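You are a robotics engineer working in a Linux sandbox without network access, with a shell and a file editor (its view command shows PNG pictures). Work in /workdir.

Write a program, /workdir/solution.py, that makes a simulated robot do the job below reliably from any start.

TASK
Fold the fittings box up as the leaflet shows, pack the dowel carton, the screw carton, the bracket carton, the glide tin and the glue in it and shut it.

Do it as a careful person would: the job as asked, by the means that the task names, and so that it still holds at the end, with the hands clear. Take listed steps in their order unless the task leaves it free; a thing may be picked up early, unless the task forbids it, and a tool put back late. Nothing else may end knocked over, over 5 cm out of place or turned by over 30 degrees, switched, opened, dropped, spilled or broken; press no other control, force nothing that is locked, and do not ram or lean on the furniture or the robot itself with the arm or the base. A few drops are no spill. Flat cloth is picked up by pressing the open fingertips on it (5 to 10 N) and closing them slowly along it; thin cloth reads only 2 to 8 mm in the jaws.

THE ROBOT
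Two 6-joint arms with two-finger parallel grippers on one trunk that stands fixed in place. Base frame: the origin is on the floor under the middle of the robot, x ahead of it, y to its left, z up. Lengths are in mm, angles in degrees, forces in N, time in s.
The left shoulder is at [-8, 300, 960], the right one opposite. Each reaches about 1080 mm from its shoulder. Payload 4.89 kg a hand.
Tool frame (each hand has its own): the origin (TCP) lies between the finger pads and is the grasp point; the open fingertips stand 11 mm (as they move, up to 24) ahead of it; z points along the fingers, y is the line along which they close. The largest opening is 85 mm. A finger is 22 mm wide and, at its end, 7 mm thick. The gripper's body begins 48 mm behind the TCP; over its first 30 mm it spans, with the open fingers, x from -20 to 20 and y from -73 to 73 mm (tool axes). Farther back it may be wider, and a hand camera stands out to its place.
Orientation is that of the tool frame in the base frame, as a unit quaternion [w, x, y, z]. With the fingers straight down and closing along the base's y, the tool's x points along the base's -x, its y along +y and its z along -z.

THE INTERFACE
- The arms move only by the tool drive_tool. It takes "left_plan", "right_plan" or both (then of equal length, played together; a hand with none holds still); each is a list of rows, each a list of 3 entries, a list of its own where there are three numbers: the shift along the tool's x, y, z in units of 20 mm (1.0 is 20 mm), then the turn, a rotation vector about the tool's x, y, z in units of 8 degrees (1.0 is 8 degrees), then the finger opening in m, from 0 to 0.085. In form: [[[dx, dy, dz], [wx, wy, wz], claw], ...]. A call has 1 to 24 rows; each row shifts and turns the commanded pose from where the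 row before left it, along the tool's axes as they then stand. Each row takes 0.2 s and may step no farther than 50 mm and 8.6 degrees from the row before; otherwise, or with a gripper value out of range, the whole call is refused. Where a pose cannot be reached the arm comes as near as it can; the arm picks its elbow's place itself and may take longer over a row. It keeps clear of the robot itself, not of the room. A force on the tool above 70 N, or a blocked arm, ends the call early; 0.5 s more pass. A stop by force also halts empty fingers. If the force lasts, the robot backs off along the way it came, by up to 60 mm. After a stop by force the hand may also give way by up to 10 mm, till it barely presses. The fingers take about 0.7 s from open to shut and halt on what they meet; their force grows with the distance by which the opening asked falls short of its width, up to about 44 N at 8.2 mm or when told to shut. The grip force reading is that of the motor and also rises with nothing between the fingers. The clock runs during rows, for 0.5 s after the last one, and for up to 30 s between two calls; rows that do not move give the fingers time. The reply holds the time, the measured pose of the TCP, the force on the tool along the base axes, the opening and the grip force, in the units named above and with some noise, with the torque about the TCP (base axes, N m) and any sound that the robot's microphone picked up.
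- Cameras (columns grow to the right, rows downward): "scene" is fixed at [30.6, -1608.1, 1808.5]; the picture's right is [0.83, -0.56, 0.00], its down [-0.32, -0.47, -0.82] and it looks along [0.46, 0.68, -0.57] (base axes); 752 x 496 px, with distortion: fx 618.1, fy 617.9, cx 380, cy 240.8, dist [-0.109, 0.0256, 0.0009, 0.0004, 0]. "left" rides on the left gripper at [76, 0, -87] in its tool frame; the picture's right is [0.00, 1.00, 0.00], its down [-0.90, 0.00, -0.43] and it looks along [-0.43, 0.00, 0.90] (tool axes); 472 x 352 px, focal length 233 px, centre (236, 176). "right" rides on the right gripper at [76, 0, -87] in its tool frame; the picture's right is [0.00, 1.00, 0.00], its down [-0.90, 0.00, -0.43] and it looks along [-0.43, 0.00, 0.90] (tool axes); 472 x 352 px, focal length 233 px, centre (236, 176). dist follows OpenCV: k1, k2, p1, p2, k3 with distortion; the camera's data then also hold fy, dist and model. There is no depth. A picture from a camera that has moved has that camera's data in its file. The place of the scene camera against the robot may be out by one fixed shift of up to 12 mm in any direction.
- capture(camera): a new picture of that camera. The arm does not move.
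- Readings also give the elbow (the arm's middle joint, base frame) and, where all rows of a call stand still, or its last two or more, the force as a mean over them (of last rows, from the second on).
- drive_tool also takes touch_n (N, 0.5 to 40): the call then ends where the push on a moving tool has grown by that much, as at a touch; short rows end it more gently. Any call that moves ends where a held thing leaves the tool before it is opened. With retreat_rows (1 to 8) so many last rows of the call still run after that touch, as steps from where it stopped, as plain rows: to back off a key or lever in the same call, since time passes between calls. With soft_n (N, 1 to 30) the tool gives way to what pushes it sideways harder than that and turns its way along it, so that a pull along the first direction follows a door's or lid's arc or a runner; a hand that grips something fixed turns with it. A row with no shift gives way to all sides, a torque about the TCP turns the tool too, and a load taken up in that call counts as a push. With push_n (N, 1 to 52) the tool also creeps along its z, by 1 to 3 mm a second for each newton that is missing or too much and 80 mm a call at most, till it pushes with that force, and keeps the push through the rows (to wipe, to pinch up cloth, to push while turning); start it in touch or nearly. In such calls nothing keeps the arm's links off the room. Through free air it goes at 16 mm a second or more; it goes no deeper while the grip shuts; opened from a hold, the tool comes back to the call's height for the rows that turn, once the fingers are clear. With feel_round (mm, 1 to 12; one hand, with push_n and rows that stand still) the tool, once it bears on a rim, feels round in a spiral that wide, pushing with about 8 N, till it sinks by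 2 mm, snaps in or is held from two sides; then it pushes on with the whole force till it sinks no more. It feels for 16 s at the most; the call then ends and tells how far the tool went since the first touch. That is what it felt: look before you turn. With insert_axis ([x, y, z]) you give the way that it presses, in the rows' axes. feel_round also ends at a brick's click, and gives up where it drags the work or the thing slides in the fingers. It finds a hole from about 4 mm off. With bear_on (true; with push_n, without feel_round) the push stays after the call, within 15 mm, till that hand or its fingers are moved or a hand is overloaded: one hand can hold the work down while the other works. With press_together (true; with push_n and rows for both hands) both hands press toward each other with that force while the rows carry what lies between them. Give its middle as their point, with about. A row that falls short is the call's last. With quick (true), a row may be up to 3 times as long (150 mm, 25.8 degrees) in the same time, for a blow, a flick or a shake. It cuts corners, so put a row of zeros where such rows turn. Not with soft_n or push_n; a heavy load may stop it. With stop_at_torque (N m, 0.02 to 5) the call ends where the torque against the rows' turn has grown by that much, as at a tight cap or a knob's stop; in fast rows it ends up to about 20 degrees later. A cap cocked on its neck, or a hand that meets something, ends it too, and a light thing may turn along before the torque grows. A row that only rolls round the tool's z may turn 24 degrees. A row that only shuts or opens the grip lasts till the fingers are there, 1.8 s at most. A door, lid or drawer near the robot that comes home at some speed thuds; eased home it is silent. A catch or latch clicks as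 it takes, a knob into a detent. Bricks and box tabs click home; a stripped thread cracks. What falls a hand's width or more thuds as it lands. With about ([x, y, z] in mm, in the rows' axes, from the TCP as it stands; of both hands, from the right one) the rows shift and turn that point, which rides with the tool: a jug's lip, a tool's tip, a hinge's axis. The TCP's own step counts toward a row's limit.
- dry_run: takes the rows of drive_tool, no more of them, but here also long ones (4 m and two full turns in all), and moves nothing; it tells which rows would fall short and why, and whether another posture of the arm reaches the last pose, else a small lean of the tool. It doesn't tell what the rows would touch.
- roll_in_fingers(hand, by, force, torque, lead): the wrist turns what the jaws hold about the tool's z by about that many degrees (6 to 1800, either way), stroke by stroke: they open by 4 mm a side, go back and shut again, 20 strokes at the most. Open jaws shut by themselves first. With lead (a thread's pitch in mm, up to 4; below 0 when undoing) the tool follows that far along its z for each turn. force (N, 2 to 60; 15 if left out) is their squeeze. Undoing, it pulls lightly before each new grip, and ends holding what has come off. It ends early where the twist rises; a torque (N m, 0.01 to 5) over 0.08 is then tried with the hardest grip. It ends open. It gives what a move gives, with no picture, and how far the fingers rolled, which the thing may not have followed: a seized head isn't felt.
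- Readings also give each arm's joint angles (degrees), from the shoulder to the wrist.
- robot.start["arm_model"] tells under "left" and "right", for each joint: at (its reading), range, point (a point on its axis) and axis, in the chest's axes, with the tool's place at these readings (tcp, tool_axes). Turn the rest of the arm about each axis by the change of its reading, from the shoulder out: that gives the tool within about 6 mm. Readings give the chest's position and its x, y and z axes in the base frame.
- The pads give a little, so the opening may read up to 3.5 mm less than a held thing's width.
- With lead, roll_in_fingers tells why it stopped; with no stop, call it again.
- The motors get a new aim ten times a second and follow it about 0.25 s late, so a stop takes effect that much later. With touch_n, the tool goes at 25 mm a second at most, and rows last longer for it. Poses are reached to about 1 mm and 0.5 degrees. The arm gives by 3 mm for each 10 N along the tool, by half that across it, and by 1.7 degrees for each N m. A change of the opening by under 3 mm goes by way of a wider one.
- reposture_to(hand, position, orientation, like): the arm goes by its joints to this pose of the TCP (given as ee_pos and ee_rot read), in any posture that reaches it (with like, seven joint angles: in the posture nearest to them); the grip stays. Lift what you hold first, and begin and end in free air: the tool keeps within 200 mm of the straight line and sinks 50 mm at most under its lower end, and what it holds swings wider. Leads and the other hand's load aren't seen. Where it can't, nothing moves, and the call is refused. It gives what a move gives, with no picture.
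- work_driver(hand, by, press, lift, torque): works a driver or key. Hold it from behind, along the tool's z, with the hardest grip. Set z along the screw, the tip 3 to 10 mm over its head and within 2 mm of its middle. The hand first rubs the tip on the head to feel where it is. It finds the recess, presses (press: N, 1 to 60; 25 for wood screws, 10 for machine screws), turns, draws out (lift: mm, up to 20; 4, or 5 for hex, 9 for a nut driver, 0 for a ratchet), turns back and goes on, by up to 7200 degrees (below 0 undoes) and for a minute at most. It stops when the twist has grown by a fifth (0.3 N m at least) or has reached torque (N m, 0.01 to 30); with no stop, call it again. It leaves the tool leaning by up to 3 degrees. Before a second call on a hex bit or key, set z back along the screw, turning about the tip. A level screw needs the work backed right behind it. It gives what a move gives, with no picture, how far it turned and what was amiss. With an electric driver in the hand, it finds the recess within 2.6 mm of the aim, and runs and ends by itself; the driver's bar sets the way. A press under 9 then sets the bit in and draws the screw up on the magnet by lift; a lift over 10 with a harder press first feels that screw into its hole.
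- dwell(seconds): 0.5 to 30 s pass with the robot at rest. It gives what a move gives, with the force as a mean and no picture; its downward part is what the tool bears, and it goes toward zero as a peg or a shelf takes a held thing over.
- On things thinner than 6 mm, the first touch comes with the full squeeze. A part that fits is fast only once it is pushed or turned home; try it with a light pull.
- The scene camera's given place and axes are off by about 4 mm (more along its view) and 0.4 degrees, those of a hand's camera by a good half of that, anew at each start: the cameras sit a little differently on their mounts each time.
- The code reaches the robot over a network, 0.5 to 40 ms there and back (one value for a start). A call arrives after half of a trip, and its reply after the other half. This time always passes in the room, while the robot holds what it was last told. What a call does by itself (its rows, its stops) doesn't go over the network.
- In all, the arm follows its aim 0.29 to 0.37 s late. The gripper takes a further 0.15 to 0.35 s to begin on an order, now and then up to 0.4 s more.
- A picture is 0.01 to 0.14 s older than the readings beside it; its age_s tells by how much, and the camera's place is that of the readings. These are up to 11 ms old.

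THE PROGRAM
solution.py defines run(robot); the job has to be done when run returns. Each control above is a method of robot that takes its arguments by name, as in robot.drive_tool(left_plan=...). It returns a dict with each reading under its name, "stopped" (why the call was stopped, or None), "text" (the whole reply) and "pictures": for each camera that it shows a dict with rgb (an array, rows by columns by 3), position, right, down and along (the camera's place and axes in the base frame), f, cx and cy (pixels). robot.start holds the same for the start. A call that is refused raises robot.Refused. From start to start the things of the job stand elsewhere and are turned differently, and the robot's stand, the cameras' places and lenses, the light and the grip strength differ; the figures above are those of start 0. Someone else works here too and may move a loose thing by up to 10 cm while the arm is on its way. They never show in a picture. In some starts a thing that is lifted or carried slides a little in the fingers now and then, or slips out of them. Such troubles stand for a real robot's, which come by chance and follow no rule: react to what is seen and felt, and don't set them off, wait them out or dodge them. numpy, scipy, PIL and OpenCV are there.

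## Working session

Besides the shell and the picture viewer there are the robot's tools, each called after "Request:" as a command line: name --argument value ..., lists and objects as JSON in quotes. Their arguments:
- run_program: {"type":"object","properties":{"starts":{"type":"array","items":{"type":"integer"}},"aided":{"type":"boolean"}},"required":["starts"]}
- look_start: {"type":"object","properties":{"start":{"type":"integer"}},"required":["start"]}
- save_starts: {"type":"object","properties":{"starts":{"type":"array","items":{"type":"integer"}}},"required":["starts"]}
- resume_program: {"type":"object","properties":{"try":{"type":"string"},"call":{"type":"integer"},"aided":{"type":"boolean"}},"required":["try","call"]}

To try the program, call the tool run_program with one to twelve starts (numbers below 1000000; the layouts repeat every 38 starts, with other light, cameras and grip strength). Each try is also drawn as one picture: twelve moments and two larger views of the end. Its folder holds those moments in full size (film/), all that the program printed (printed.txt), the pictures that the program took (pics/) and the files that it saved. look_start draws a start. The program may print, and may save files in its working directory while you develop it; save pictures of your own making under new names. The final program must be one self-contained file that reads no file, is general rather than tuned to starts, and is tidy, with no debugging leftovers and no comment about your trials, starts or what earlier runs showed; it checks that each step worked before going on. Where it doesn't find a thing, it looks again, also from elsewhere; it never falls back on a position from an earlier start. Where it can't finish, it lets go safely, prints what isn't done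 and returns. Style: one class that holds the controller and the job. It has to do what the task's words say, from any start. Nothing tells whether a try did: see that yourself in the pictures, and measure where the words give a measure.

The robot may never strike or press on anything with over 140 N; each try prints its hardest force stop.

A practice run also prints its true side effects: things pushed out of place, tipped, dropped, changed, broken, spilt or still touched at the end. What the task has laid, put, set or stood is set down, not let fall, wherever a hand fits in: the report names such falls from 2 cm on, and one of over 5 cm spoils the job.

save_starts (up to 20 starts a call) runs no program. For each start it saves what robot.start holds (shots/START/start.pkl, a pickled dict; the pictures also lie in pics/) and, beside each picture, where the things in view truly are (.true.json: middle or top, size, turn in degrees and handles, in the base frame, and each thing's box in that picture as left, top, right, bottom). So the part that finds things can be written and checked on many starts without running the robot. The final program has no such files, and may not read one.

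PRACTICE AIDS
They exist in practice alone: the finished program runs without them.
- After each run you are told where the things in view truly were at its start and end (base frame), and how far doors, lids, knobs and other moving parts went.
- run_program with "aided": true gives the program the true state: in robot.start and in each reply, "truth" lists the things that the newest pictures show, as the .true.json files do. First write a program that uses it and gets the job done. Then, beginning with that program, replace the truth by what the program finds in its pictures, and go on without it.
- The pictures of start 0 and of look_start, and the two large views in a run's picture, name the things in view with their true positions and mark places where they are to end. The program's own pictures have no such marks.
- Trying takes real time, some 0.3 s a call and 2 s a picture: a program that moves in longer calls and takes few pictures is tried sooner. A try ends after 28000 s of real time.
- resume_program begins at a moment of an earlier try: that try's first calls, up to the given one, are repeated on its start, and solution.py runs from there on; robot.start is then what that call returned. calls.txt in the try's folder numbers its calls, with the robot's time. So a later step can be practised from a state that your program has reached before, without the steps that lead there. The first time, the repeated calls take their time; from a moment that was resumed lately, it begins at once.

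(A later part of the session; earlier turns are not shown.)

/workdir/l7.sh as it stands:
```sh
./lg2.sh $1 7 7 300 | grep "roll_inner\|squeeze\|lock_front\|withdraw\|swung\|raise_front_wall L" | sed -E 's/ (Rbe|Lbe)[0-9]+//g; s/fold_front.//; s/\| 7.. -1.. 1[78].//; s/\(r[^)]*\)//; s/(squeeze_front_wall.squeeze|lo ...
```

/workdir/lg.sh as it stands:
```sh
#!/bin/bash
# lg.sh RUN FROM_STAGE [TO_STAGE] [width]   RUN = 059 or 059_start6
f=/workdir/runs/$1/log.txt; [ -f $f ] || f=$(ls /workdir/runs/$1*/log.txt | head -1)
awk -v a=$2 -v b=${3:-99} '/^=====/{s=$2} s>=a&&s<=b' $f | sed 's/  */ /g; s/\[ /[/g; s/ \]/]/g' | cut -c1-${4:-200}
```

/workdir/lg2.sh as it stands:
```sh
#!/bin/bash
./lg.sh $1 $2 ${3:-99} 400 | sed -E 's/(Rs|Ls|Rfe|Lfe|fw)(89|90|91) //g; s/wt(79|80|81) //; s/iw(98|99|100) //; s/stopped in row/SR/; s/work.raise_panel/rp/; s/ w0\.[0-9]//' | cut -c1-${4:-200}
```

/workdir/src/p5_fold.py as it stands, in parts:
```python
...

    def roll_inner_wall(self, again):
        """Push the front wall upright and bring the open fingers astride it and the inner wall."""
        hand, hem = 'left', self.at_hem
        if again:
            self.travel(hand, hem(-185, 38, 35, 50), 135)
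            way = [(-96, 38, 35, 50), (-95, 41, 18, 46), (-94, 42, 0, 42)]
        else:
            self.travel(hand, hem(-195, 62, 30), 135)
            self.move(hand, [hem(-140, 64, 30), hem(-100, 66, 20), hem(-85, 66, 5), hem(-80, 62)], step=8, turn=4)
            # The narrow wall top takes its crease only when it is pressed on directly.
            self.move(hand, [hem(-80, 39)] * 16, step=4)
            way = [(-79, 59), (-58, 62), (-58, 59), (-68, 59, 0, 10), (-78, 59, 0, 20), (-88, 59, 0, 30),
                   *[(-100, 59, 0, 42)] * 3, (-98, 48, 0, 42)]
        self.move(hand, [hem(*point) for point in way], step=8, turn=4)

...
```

```bash
cd /workdir; ./lg2.sh 064_start4 12 12 220 | grep -v "LOOK" | sed -E 's/ (Rbe|Lbe|flap|wt|iw)[0-9]+//g; s/ [0-9]+s / /; s/shut.//' | cut -c1-150 | head -16; ./lg2.sh 064_start4 11 11 220 | grep "find_item\|locate" | tail -9 | cut -c1-120
```

```text
===== 12 the box call 463
464 inspect/go R[-30.9 -8.9 275.8] F[0.3 -0.5 -0.3] | 746 -40 90 lid22 Rw58 Lw59 
 = fit_box n=113 front wall:87 wall top:78
 = locate True [744.3 -40.4 90.4] err[-1.7 -0.4 0.4]
 = fit_box n=111 front wall:87 wall top:78
 = locate True [744.2 -40.4 90.4] err[-1.8 -0.4 0.4]
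466 tuck_wings/go R[-215.7 143.5 222.7] F[0.8 0.1 1.] w85.1 | 746 -40 90 bw39 lid22 Rw58 Lw59 
467 tuck_wings R[-88.3 250.6 111.] F[-0.4 0. -0.5] w85.1 | 746 -40 90 bw39 lid22 Rw58 Lw59 
468 tuck_wings/go L[196.7 16. 159.4] F[-0.5 0. 0.] | 746 -40 90 bw39 lid22 Rw58 Lw59 
469 tuck_wings R[-91.1 60.4 174.2] F[0.2 0.9 -0.1] w85.1 | 746 -40 90 bw71 lid36 Rw58 Lw59 
470 tuck_wings L[104.9 19.5 162.] F[5.5 -0.8 0.5] R[-59.6 35.4 166.] F[-5.1 0.8 1.6] w85.1 | 748 -43 90 bw76 lid39 Rw84 Lw90 
471 tuck_wings L[108.4 -36.6 86.6] F[3.5 -0.7 -0.1] R[-59.6 -32.7 133.1] F[-7. 2.4 4.2] w85.7 | 788 -45 90 Rs88 lid48 Rw78 Lw101 SR 9 (right hand): th
472 let_go R[-58.8 -32.6 133.7] F[-4.3 2.6 5.9] w86.3 | 788 -45 90 Rs88 lid48 Rw79 Lw102 
473 rest/go R[-570.9 134.1 292.] F[0.1 0.8 0.] w85.5 | 862 -50 101 bw57 lid29 Rw60 
474 rest/go L[271.4 172.3 267.] F[-0.5 -0.1 -0.5] | 862 -51 101 bw37 lid21 Rw58 
475 let_go R[-571.1 134.1 291.9] F[-0.3 0.5 0.3] w85.5 | 862 -51 101 bw37 lid21 Rw58 
 = find_item glide tin [701.5 -980.5 -2.5] (43, 43, 22) m0.81 err[0.5 -0.5 67.5]
 = locate True [746.3 -40.3 90.5] err[0.3 -0.3 0.5]
 = find_item glide tin [709.6 -37.8 1.2] (43, 43, 22) m0.85 err[1.6 2.2 -66.8]
 = find_item screw carton [785.8 -1009.6 -39.4] (58, 40, 24) m0.83 err[0.8 0.4 -0.4]
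 = find_item screw carton [786.1 -1010. -39.4] (58, 40, 24) m0.84 err[1.1 -0. -0.4]
 = find_item screw carton [727. -306.8 60.6] (58, 40, 24) m0.92 err[1. 1.2 -0.4]
 = find_item screw carton [726.8 -307.3 60.6] (58, 40, 24) m0.90 err[0.8 0.7 -0.4]
 = locate True [746.5 -40.7 90.4] err[0.5 -0.7 0.4]
 = find_item screw carton [708.1 -96.9 90.6] (58, 40, 24) m0.93 err[0.1 0.1 -0.4]
```

```bash
cd /workdir; ./l7.sh 064_start7 | cut -c1-110 | sed 's/raise_front_wall/rfw/; s/roll_inner_wall/roll/' | head -64
```

```text
237 rfw [-165.9 3.8] F[0.9 2.5] w60.0 Rs88 Rfe77 Lfe74 TOUCH
238 rfw [-164.8 3.4] F[-9.4 2.7] w61.4 Rs88 Rfe77 Lfe74 
239 rfw [-145. 43.4] F[-10.5 5.7] w61.4 Rs88 Rfe77 Lfe74 wt21 iw30 
240 rfw [-172.1 4.2] F[-0.3 1.6] w59.9 Rs88 Rfe77 Lfe74 wt6 iw11 
241 rfw [-139.7 35.7] F[-6.5 4.] w61.2 Rs88 Rfe77 Lfe74 wt21 iw39 
242 rfw [-155.4 32.9] F[1.3 0.4] w2.9 Rs88 Rfe77 Lfe74 fw10 wt19 iw35 
243 rfw [-87.8 80.3] F[-3.3 -4.5] w2.7 Rs83 wt4 iw6 
244 rfw [-123.2 114.3] F[0.2 0.] w30.0 Rs83 Ls79 Rfe79 fw44 wt8 iw16 
245 roll/go [-195.9 61.] F[0.4 -0.3] Rs83 Ls79 Rfe79 fw44 wt8 iw16 
246 roll [-80.6 63.] F[-7. 4.4] Rs80 Rfe138 Lfe123 fw96 wt19 iw27 
247 roll [-75.7 56.7] F[0.2 31.3] Rs78 Rfe126 Lfe121 fw96 wt50 iw24 
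248 roll [-74.1 52.] F[3.2 10.1] w44.5 Rs83 Rfe103 Lfe102 wt52 iw42 
249 [-71.6 47.] F[1. 12.2] w41.5 Rs85 Rfe103 Lfe101 wt48 iw55 
250 [-73.2 40.2] F[0.4 3.5] w52.0 Rs87 Lfe92 wt55 iw58 HELD
251 [-75.6 29.7] F[-0. 2.6] w38.6 Rs88 wt67 iw65 
252 [-76.1 22.7] F[1.8 0.5] w33.7 Rs88 fw88 wt75 iw66 HELD
253 [-76.9 22.8] F[2.7 2.4] w35.4 Rs88 fw87 wt76 iw66 
254 [-78. 12.3] F[2.6 1.9] w33.4 Rs88 fw88 iw70 
255 [-77. 2.6] F[9. -2.4] w33.4 fw88 iw72 
256 [-81.1 3.6] F[1.9 1.6] w28.9 fw88 iw81 HELD
257 [-81.2 2.8] F[4.2 -3.] w25.4 fw88 wt78 iw84 
258 [-83.3 3.1] F[6.1 0.1] w19.0 wt77 iw92 
259 [-87. 3.4] F[4. -0.1] w10.5 wt69 iw109 
260 [-87.9 3.4] F[5.3 -3.9] w9.4 wt70 iw110 
261 [-89.2 9.3] F[-0.5 1.3] w14.3 wt69 iw109 
262 [-88.9 22.5] F[3.3 -3.2] w14.9 wt67 iw109 
263 [-88.1 22.5] F[6. -0.4] w9.1 wt68 iw112 
264 squeeze_front_wall [-88.1 22.2] F[-2. 26.] w9.1 wt70 iw111 
265 squeeze_front_wall [-86.6 23.3] F[2.9 0.2] w30.8 fw88 wt61 iw95 
266 squeeze_front_wall [-89.6 99.5] F[-0.2 -0.6] w30.5 Rfe87 fw54 wt44 iw65 
277 roll/go [-165.6 53.6] F[0.2 -1.1] w50.0 Lfe86 fw54 wt44 iw65 
278 roll [-71.7 40.5] F[-2.1 -0.1] w41.9 Ls88 wt47 iw68 
279 [-73.1 39.1] F[-1.3 1.7] w39.6 Ls88 wt48 iw71 
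280 [-74.6 28.8] F[-0.5 1.3] w37.6 Ls88 fw88 wt54 iw79 
281 [-76.8 20.7] F[-0.7 0.5] w34.1 Ls88 fw88 wt60 iw85 
282 [-76.2 9.8] F[1.1 -0.2] w34.5 Ls88 fw87 wt58 iw90 HELD
283 [-76.4 13.2] F[1.1 1.1] w47.6 Ls88 fw85 wt55 iw81 HELD
284 [-76.4 9.] F[5.7 0.] w35.2 Ls88 fw87 wt43 iw103 
285 [-77.9 4.2] F[0.7 0.1] w30.9 fw88 wt54 HELD
286 [-77.7 4.6] F[1.9 -1.] w32.9 fw87 wt55 iw96 
287 [-80.7 3.4] F[3.8 -2.4] w25.1 fw88 wt56 iw104 
288 [-84.4 3.5] F[3. -1.] w17.5 wt61 iw109 
289 [-87.5 4.2] F[-2.8 0.7] w9.1 wt68 iw112 
290 [-87.5 4.2] F[3.2 -3.5] w9.1 wt68 iw112 
291 [-87.5 11.4] F[1.6 -1.3] w14.7 wt67 iw109 
292 [-87.8 25.2] F[5.8 -2.2] w15.2 wt63 iw109 
293 [-87.7 25.5] F[3.2 -0.6] w9.1 wt65 iw115 
294 squeeze_front_wall [-87.5 25.3] F[-3.8 28.7] w9.1 wt66 iw113 
295 squeeze_front_wall [-86.8 26.7] F[3.4 0.5] w30.8 fw88 wt63 iw91 
296 squeeze_front_wall [-87.7 101.] F[0. -0.3] w30.6 Rfe87 fw54 wt44 iw68 
307 roll/go [-167. 54.7] F[0.4 -0.5] w49.9 Lfe86 fw54 wt44 iw67 
308 roll [-71.6 39.3] F[-2.6 -1.] w42.0 Ls88 wt46 iw69 
309 [-73.8 38.4] F[-3.2 0.3] w38.0 Ls88 wt48 iw72 
310 [-73.8 29.2] F[-1.6 2.6] w38.0 Ls88 wt53 iw78 
311 [-76.2 21.7] F[-2.3 2.] w32.8 Ls88 wt58 iw85 HELD
312 [-77. 22.9] F[-0.7 0.2] w37.2 Ls88 fw86 wt56 iw85 
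313 [-77. 14.3] F[-0.9 -0.8] w32.0 Ls88 wt61 iw89 HELD
314 [-77.7 14.2] F[-1.2 2.8] w31.1 Ls88 wt61 iw90 
315 [-77.4 5.3] F[0.8 -1.] w32.7 Ls88 fw88 wt59 iw91 
316 [-80.7 5.3] F[4.2 -1.4] w25.3 Ls88 fw88 wt58 iw102 
317 [-84.8 5.5] F[-1.8 -0.1] w16.0 Ls88 wt62 iw109 
318 [-87.8 6.7] F[-2.3 -0.7] w9.3 Ls88 wt67 iw113 HELD
319 [-87.7 7.1] F[-0.3 0.2] w9.9 Ls88 wt68 iw112 
320 [-88. 7.1] F[-1.6 0.6] w9.1 Ls88 wt68 iw112 
```

```bash
cd /workdir; for s in 0 12 25 34 17 1 3 4 5 7 8 9; do echo "== $s: $(./lg.sh 064_start$s 7 7 300 | grep -m1 hold_down | grep -oE '(Rs|Ls|Rfe|Lfe)[0-9]+' | tr '\n' ' ')"; ./lg.sh 064_start$s 7 7 300 | grep -E "roll_inner_wall L|heard|limit" | sed -E 's/ (Rbe|Lbe)[0-9]+//g; s/\(r[^)]*\)//; s/\| 7.. -1.. -?1[78].//; s/ [0-9]+s [a-z_/]+ L\[[-0-9.]+ / [/; s/F\[[-0-9.]+ /F[/; s/ w[0-9.]+//;s/  +/ /g' | awk 'NR==1||NR==2||/heard|limit/' | cut -c1-100; done; ./l7.sh 064_start7 | tail -7 | cut -c1-90
```

```text
== 0: Rs87 Ls82 Rfe77 Lfe77 
239 [-82. 64.2] F[-4.8 3.4] Rs81 Rfe112 Lfe108 fw93 wt34 iw10 
240 [-77.7 49.9] F[0.7 17.5] Rs91 Rfe90 Lfe95 fw90 wt98 iw8 
256 [-88.2 20.7] F[-6.9 21.9] Rs90 Rfe90 Lfe90 fw90 wt80 iw101 heard: click, click
== 12: Rs85 Ls83 Rfe78 Lfe80 
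235 [-82.5 64.8] F[-5. 3.9] Rs81 Rfe118 Lfe116 fw94 wt18 iw27 
236 [-77.4 56.4] F[1.3 31.8] Rs82 Rfe104 Lfe104 fw92 wt53 iw32 
250 [-87.5 24.4] F[0.6 23.8] Rs90 Rfe90 Lfe90 fw90 wt81 iw100 heard: click, click
== 25: Rs88 Ls82 Rfe81 Lfe75 
266 [-83.2 63.3] F[-6.4 2.8] Rs84 Rfe110 Lfe98 fw92 wt34 iw10 
267 [-78.6 50.5] F[1.3 23.2] Rs90 Rfe90 Lfe90 fw90 wt97 iw7 
281 [-84.6 25.2] F[-1.6 -1.1] Rs90 Rfe90 Lfe90 fw90 wt81 iw98 heard: click, click
== 34: Rs86 Ls84 Rfe77 Lfe77 
234 [-81.5 64.7] F[-5.6 4.2] Rs80 Rfe117 Lfe114 fw94 wt26 iw19 
235 [-77.5 49.5] F[0.3 15.2] Rs90 Rfe91 Lfe91 fw90 wt97 iw16 
296 [-83.9 51.2] F[-1.6 -0.7] Rs89 Rfe88 Lfe86 fw64 wt18 iw98 bw7 stopped in row 3 : the force on th
== 17: Rs87 Ls84 Rfe76 Lfe77 
232 [-81.9 63.8] F[-4.7 4.8] Rs81 Rfe110 Lfe108 fw93 wt36 iw9 
233 [-78.5 50.5] F[1.5 16.7] Rs90 Rfe90 Lfe90 fw90 wt96 iw7 
248 [-88.2 23.6] F[-3.2 22.1] Rs90 Rfe90 Lfe90 fw90 wt80 iw100 heard: click, click
== 1: Rs87 Ls83 Rfe76 Lfe79 
229 [-82.3 63.2] F[-6.6 4.] Rs80 Rfe114 Lfe113 fw94 wt35 iw10 
230 [-79.2 50.4] F[1. 20.] Rs90 Rfe90 Lfe94 fw90 wt97 iw6 
244 [-88.4 26.1] F[-0.8 0.8] Rs90 Rfe90 Lfe90 fw90 wt81 iw100 heard: click, click
== 3: Rs86 Ls83 Rfe77 Lfe75 
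224 [-80.5 64.2] F[-4.4 3.2] Rs80 Rfe119 Lfe111 fw94 wt36 iw8 
225 [-77.2 50.1] F[1.6 19.6] Rs92 Rfe98 Lfe90 fw90 wt97 iw7 
240 [-87.9 18.6] F[-3.9 18.4] Rs90 Rfe90 Lfe90 fw90 wt82 iw99 heard: click, click
== 4: Rs87 Ls82 Rfe77 Lfe75 
241 [-81.1 64.7] F[-4.2 3.3] Rs80 Rfe112 Lfe106 fw93 wt34 iw10 
242 [-77.5 54.4] F[-0.6 24.6] Rs85 Rfe107 Lfe108 fw91 wt73 iw10 
257 [-87.5 21.5] F[-1.4 22.1] Rs90 Rfe90 Lfe90 fw90 wt81 iw99 heard: click, click
== 5: Rs88 Ls83 Rfe78 Lfe75 
217 [-80.9 65.8] F[-4.8 3.3] Rs82 Rfe118 Lfe106 fw93 wt28 iw17 
218 [-76.5 55.7] F[1.6 25.5] Rs84 Rfe103 Lfe103 fw91 wt62 iw22 
234 [-87.9 18.] F[-2.4 17.3] Rs90 Rfe90 Lfe90 fw90 wt82 iw98 heard: click, click
== 7: Rs88 Ls83 Rfe77 Lfe74 
246 [-80.6 63.] F[-7. 4.4] Rs80 Rfe138 Lfe123 fw96 wt19 iw27 
247 [-75.7 56.7] F[0.2 31.3] Rs78 Rfe126 Lfe121 fw96 wt50 iw24 
== 8: Rs86 Ls84 Rfe77 Lfe80 
229 [-81.8 64.2] F[-5.7 5.1] Rs81 Rfe112 Lfe113 fw93 wt32 iw12 
230 [-77.6 54.5] F[0.4 26.5] Rs85 Rfe104 Lfe104 fw91 wt70 iw14 
247 [-87.9 19.2] F[0.8 18.2] Rs90 Rfe90 Lfe90 fw90 wt81 iw100 heard: click, click
== 9: Rs87 Ls82 Rfe78 Lfe75 
238 [-83.2 66.4] F[-2.5 5.2] Rs81 Rfe104 Lfe100 fw92 wt26 iw16 
239 [-79.8 56.2] F[0.6 26.8] Rs82 Rfe104 Lfe104 fw92 wt59 iw17 
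253 [-88.1 20.1] F[6.7 16.5] Rs90 Rfe90 Lfe90 fw90 wt81 iw100 heard: click, click
348 [-87.5 4.3] F[2.7 -5.] w9.5 Rs88 wt65 iw115 
349 [-88. 13.1] F[1.2 -0.5] w14.6 Rs88 wt65 iw111 
350 [-87.4 27.2] F[5.4 -2.9] w15.1 Rs88 wt62 iw110 
351 [-87.4 27.7] F[2.1 3.] w9.2 Rs88 wt64 iw115 
352 squeeze_front_wall [-87.4 26.9] F[-2.4 33.9] w9.2 Rs88 wt71 iw109 
353 squeeze_front_wall [-87. 27.1] F[-0.7 0.4] w30.6 Rs88 wt71 iw108 
354 squeeze_front_wall [-86.4 98.1] F[0.3 0.4] w30.6 Rs88 Ls88 wt71 iw108 
```

```bash
cd /workdir; ls; wc -l src/*; cat mk.sh; cat src/p0_head.py
```

```text
__pycache__
base.py
dev.py
devtail.py
ed.py
geo.py
kin.py
l7.sh
lg.sh
lg2.sh
mk.sh
ov.py
pics
pm.py
runs
shots
solution.py
src
src_v1
start0
ta.py
tc.py
tl.py
tl2.py
tp.py
tv.py
tv2.py
v
  309 src/p0_head.py
  167 src/p1_motion.py
  357 src/p2_vision.py
  120 src/p3_plan.py
  329 src/p4_items.py
  447 src/p5_fold.py
 1729 total
#!/bin/bash
# mk.sh clean | mk.sh [last stage] [resume state]
cd /workdir; cat src/p[0-9]_*.py > solution.py
if [ "$1" != clean ]; then cat devtail.py >> solution.py; echo "TEST='''$3'''" >> solution.py; echo "LAST=${1:-99}; RESUME='$(ls /workdir/runs/$2 2>/dev/null | head -1)'" >> solution.py; fi
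python3 -m py_compile solution.py && (python3 -m pyflakes solution.py 2>/dev/null; wc -l solution.py)
"""Fold the fittings box, pack the five fittings into it and shut it.

Lengths are in mm and angles in degrees. Box axes: the origin lies on the table under the
middle of the floor panel, X runs along the hinge of the lid, Y toward the lid, Z up.
"""
import re

import cv2
import numpy as np
from scipy.optimize import least_squares
from scipy.spatial.transform import Rotation

HANDS = ('left', 'right')
EX, EY, UP = np.eye(3)
TABLE = 740.0
CARD = 3.0
ARM_FOOT = {'left': np.array([60.0, 420.0]), 'right': np.array([60.0, -420.0])}
FINGERS_DOWN = np.diag([-1.0, 1.0, -1.0])

# Colours as (log red/green, log blue/green), measured from the colour of the blue table top.
COLOURS = {'table': (0.0, 0.0), 'card': (0.38, -0.45), 'white': (0.21, -0.2),
           'blue': (-0.2, 0.24), 'green': (-0.2, -0.45), 'red': (1.1, -0.27),
           'orange': (0.95, -0.8), 'yellow': (0.42, -1.4)}

# Colour, size and place in the box (long side along X).
ITEMS = {'bracket carton': ('red', (50, 44, 28), (58, 39)),
         'dowel carton': ('green', (66, 44, 26), (47, -29)),
         'glide tin': ('yellow', (43, 43, 22), (2, 39)),
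         'screw carton': ('blue', (58, 40, 24), (-56, 39)),
         'glue': ('orange', (55, 34, 20), (-42, -29))}
NOZZLE = 25
# How far a carried item can slide down in the fingers before it leaves them.
SAG = 22

# The angles of the creases while the front wall is being locked and while the lid is being shut.
FRONT_STATES = {'flat': {'front wall': 0, 'wall top': 10, 'inner wall': 3},
                'raised': {'front wall': 42, 'wall top': 17, 'inner wall': 6},
                'rolled': {'front wall': 51, 'wall top': 57, 'inner wall': 49},
                'locked': {'front wall': 90, 'wall top': 81, 'inner wall': 98}}
LID_STATES = {'open': {'back wall': 37, 'lid': 21, ('wing', 1): 58, ('wing', -1): 58},
              'tucked': {'back wall': 88, 'lid': 70, ('wing', 1): 88, ('wing', -1): 88}}

# The map of the table: its corner, the side of a cell and the number of cells along x and y.
MAP_CORNER, CELL, MAP_SHAPE = np.array([400.0, -1400.0]), 5.0, (170, 350)
MAP_CELLS = np.dstack([*(MAP_CORNER[:, None, None] + np.indices(MAP_SHAPE) * CELL),
                       np.full(MAP_SHAPE, TABLE)])

# How the flat blank slides: its centre of friction and the radius over which that is spread.
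BLANK_MIDDLE, BLANK_SPREAD = 70j, 165.0
BLANK_RIM = np.array([s * x + 1j * y for s in (1, -1) for x, y in (
    (96, -198), (139, -147), (150, -126), (151, -60), (151, 0), (151, 60), (150, 126), (139, 147),
    (139, 194), (139, 243), (139, 292), (80, 357), (27, 357))])


def mirrored(half):
    return half + [(-x, y) for x, y in half[::-1]]


def box_panels():
    """For each panel: its parent, a point on its crease, the crease's axis, its outline."""
    panels = {
        'floor': (None, (0, 0), (1, 0), mirrored([(101.5, -91.5), (101.5, 91.5)])),
        'front wall': ('floor', (0, -91.5), (-1, 0), mirrored([(101.5, -141.5), (101.5, -91.5)])),
        'wall top': ('front wall', (0, -141.5), (-1, 0), mirrored([(98.5, -148.3), (98.5, -141.5)])),
        'inner wall': ('wall top', (0, -148.3), (-1, 0), mirrored([(96, -196.5), (98.5, -148.3)])),
        'back wall': ('floor', (0, 91.5), (1, 0), mirrored([(101.5, 91.5), (101.5, 141.5)])),
        'lid': ('back wall', (0, 141.5), (1, 0), mirrored([(97.5, 141.5), (97.5, 314.5)])),
        'flap': ('lid', (0, 314.5), (1, 0), mirrored([(92, 314.5), (80, 356.5)]))}
    ear = [(103.8, 88.2), (149, 88.2), (149, 126), (139, 146.7), (103.8, 146.7)]
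    wing = [(97.2, 148.5), (109, 152.5), (123, 165), (139, 193.5), (139, 292), (97.2, 307)]
    for s in (1, -1):
        panels['side', s] = ('floor', (101.5 * s, 0), (0, -s), [
            (101.5 * s, -88.2), (151.4 * s, -88.2), (151.4 * s, 88.2), (101.5 * s, 88.2)])
        panels['front ear', s] = (('side', s), (0, -88.2), (-1, 0), [(s * x, -y) for x, y in ear])
        panels['back ear', s] = (('side', s), (0, 88.2), (1, 0), [(s * x, y) for x, y in ear])
        panels['wing', s] = ('lid', (97.2 * s, 0), (0, -s), [(s * x, y) for x, y in wing])
        panels['tab', s] = ('inner wall', (0, -196.5), (-1, 0), [
            (38 * s, -196.5), (73 * s, -196.5), (72 * s, -199.7), (39 * s, -199.7)])
    return panels


PANELS = box_panels()


def sin(angle):
    return np.sin(np.radians(angle))


def cos(angle):
    return np.cos(np.radians(angle))


def wrap(angle, period=360):
    return (angle + period / 2) % period - period / 2


def unit(v):
    return np.asarray(v, float) / np.linalg.norm(v)


def bearing(v):
    return np.degrees(np.arctan2(v[1], v[0]))


def level(angle):
    return np.array([cos(angle), sin(angle), 0.0])


def spin(vector):
    """The matrix of a rotation vector in degrees."""
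    return cv2.Rodrigues(np.radians(np.asarray(vector, float)))[0]


def frame(z, y):
    """Tool axes with this z, and with y as near to the given one as it can be."""
    z = unit(z)
    y = unit(np.asarray(y, float) - z * (z @ y))
    return np.column_stack([np.cross(y, z), y, z])


def lean(toward, angle, x):
    """Tool axes that point down and by an angle toward a side, with x near the given one."""
    z = np.asarray(toward, float) * sin(angle) - UP * cos(angle)
    return frame(z, np.cross(z, x))


def split_turn(axes):
    """Tool axes as a lean (a level rotation vector) and a heading, in one vector."""
    side = np.cross(-UP, axes[:, 2])
    size = np.linalg.norm(side)
    swing = side / max(size, 1e-12) * np.degrees(np.arctan2(size, -axes[2, 2]))
    return np.array([swing[0], swing[1], bearing(-spin(-swing) @ axes[:, 0])])


def join_turn(turn):
    return spin([turn[0], turn[1], 0]) @ spin(UP * turn[2]) @ FINGERS_DOWN


def other_hand(hand):
    return HANDS[hand == 'left']


def tip_length(opening):
    """How far the fingertips stand ahead of the TCP."""
    return np.sqrt(57.5 ** 2 - (opening / 2 - 5.7) ** 2) - 33


def spare_reach(hand, position, pointing):
    """How much farther out the arm could hold a tool that points this way."""
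    out = position[:2] - ARM_FOOT[hand]
    return (913 + 250 * pointing[:2] @ unit(out) - 130 * (1 + pointing[2])
            - (position[2] - TABLE) ** 2 / 1830 - np.linalg.norm(out))


def within_reach(hand, position, axes):
    """A position in free air, drawn toward the arm if it is too far off."""
    if position[2] < TABLE + 90:
        return position
    inward = unit(np.r_[ARM_FOOT[hand] - position[:2], 0])
    return position + inward * max(0, 6 - spare_reach(hand, position, axes[:, 2]))


def pitched(heading, pitch):
    """Tool axes with the camera behind, seen along a heading, and the fingers leaning ahead."""
    return lean(level(heading), pitch, -level(heading))


def placed(points, pose):
    """Points of a thing at pose (x, y, yaw) on the table, in the base frame."""
    return np.asarray(points, float) @ spin(UP * pose[2]).T + [pose[0], pose[1], TABLE]


def panel_frames(angles):
    """The turn and shift of every panel from where it lies in the flat blank."""
    frames = {None: (np.eye(3), np.zeros(3))}
    for name, (parent, point, axis, _) in PANELS.items():
        turn, shift = frames[parent]
        own, point = spin(np.r_[axis, 0] * angles.get(name, 0)), np.r_[point, CARD / 2]
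        frames[name] = turn @ own, shift + turn @ (point - own @ point)
    return frames


def on_lid(point, wall, lid):
    turn, shift = panel_frames({'back wall': wall, 'lid': lid})['lid']
    return turn @ point + shift


def prism(outline, height):
    return np.array([(x, y, z) for z in (0, height) for x, y in outline], float)


def along_outline(outline, spacing):
    """Points along the edges of an outline, and the direction of the edge at each."""
    points, ways = [], []
    for a, b in zip(np.array(outline, float), np.roll(outline, -1, 0)):
        count = int(round(np.linalg.norm(b - a) / spacing))
        points += [a + (b - a) * (k + 0.5) / count for k in range(count)]
        ways += [unit(b - a)] * count
    return np.array(points), np.array(ways)


def sample(image, pixels):
    """Values of an image between its pixels; zero outside it."""
    pixels = np.asarray(pixels, np.float32)
    grid = pixels.reshape(len(pixels), -1, 2)
    return cv2.remap(image, grid, None, cv2.INTER_LINEAR).reshape(pixels.shape[:-1])


def paint(image, pixels):
    """Fill the convex hull of some points."""
    points = np.clip(pixels * 16, -3e5, 3e5).round().astype(np.int32)
    cv2.fillConvexPoly(image, cv2.convexHull(points), 1, shift=4)


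def distance_from(cells):
    return CELL * np.minimum(cv2.distanceTransform((~cells).astype(np.uint8), cv2.DIST_L2, 5), 200)


def project(view, points):
    seen = (np.asarray(points, float) - view['eye']) @ view['axes']
    return seen[..., :2] / np.maximum(seen[..., 2:], 5) * view['f'] + view['centre']


def backproject(view, pixels, height):
    """The points at a height over the table that pixels show."""
    rays = (pixels - view['centre']) / view['f'] @ view['axes'].T[:2] + view['axes'][:, 2]
    return view['eye'] + rays * (TABLE + height - view['eye'][2]) / np.minimum(rays[..., 2:], -1e-3)


def longest_run(flags):
    """The first and last index of the longest unbroken row of true flags."""
    steps = np.flatnonzero(np.diff(np.r_[0, flags, 0])).reshape(-1, 2)
    return max(steps, key=np.ptp, default=np.array([0, 1])) - (0, 1)


def climb(score, start, steps, rounds=4):
    """A local maximum of score, found with steps that are halved in each round."""
    best, top, steps = np.array(start, float), score(start), np.diag(np.array(steps, float))
    for _ in range(rounds):
        gained = True
        while gained:
            gained = False
            for step in np.vstack([steps, -steps]):
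                value = score(best + step)
                if value > top:
                    best, top, gained = best + step, value, True
        steps /= 2
    return best, top


def edge_pushes():
    """Ways to push the flat blank with two fingertips, as complex numbers in box axes.

    Each has the point between the fingers, the way into the edge, the opening, the centre
    about which the blank then turns, and the turn in radians for each millimetre.
    """
    edges = [(356.5j, -1j, 85, (-48, -24, 0, 24, 48), (-14, -7, 0, 7, 14)),
             (52 + 356.5j, -1j, 40, (0,), (-14, -7))]
    for s in (1, -1):
        edges += [(151.4 * s, -s, 85, (-56, 0, 56), (-14, 0, 14)),
                  (139 * s + 243j, -s, 64, (0,), (-14, 0, 14))]
    pushes = []
    for middle, inward, opening, offsets, slants in edges:
        for offset in offsets:
            for slant in slants:
                force = inward * np.exp(1j * np.radians(slant))
                arm = middle + 1j * inward * offset - BLANK_MIDDLE
                rate = (np.conj(arm) * force).imag / BLANK_SPREAD ** 2 + 1e-7
                pushes.append((middle + 0.55j * inward * offset, inward, opening,
                               BLANK_MIDDLE + 1j * force / rate, rate))
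    return pushes


def pushed(pose, centre, turn):
    """The pose of the blank after it has turned about a centre given in its own axes."""
    shift = np.exp(1j * np.radians(pose[..., 2])) * centre * (1 - np.exp(1j * turn))
    return pose + np.stack(np.broadcast_arrays(shift.real, shift.imag, np.degrees(turn)), -1)


def flat_points(pose, points):
    """Where complex points of the blank lie, for any number of poses."""
    points = pose[..., :1] + 1j * pose[..., 1:2] + np.exp(1j * np.radians(pose[..., 2:])) * points
    return np.stack([points.real, points.imag], -1)


class Trouble(Exception):
    """A step did not work."""


class Slipped(Trouble):
    """A carried item has left the fingers."""


class BoxPacker:
    """The controller of both arms, what the cameras tell, and the job."""

    def __init__(self, robot):
        self.robot = robot
        self.reading = dict(robot.start)
        self.aim = {hand: self.pose(hand) for hand in HANDS}
        self.claw = {hand: min(85.0, self.width(hand)) for hand in HANDS}
        self.table_colour = None
        self.mount_error = np.zeros(6)
        self.box = None
        self.angles = {}
        self.items = {}
        self.holding = None
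        self.clicks = 0
        self.edge = self.leaflet_gap = self.table_gap = None
```

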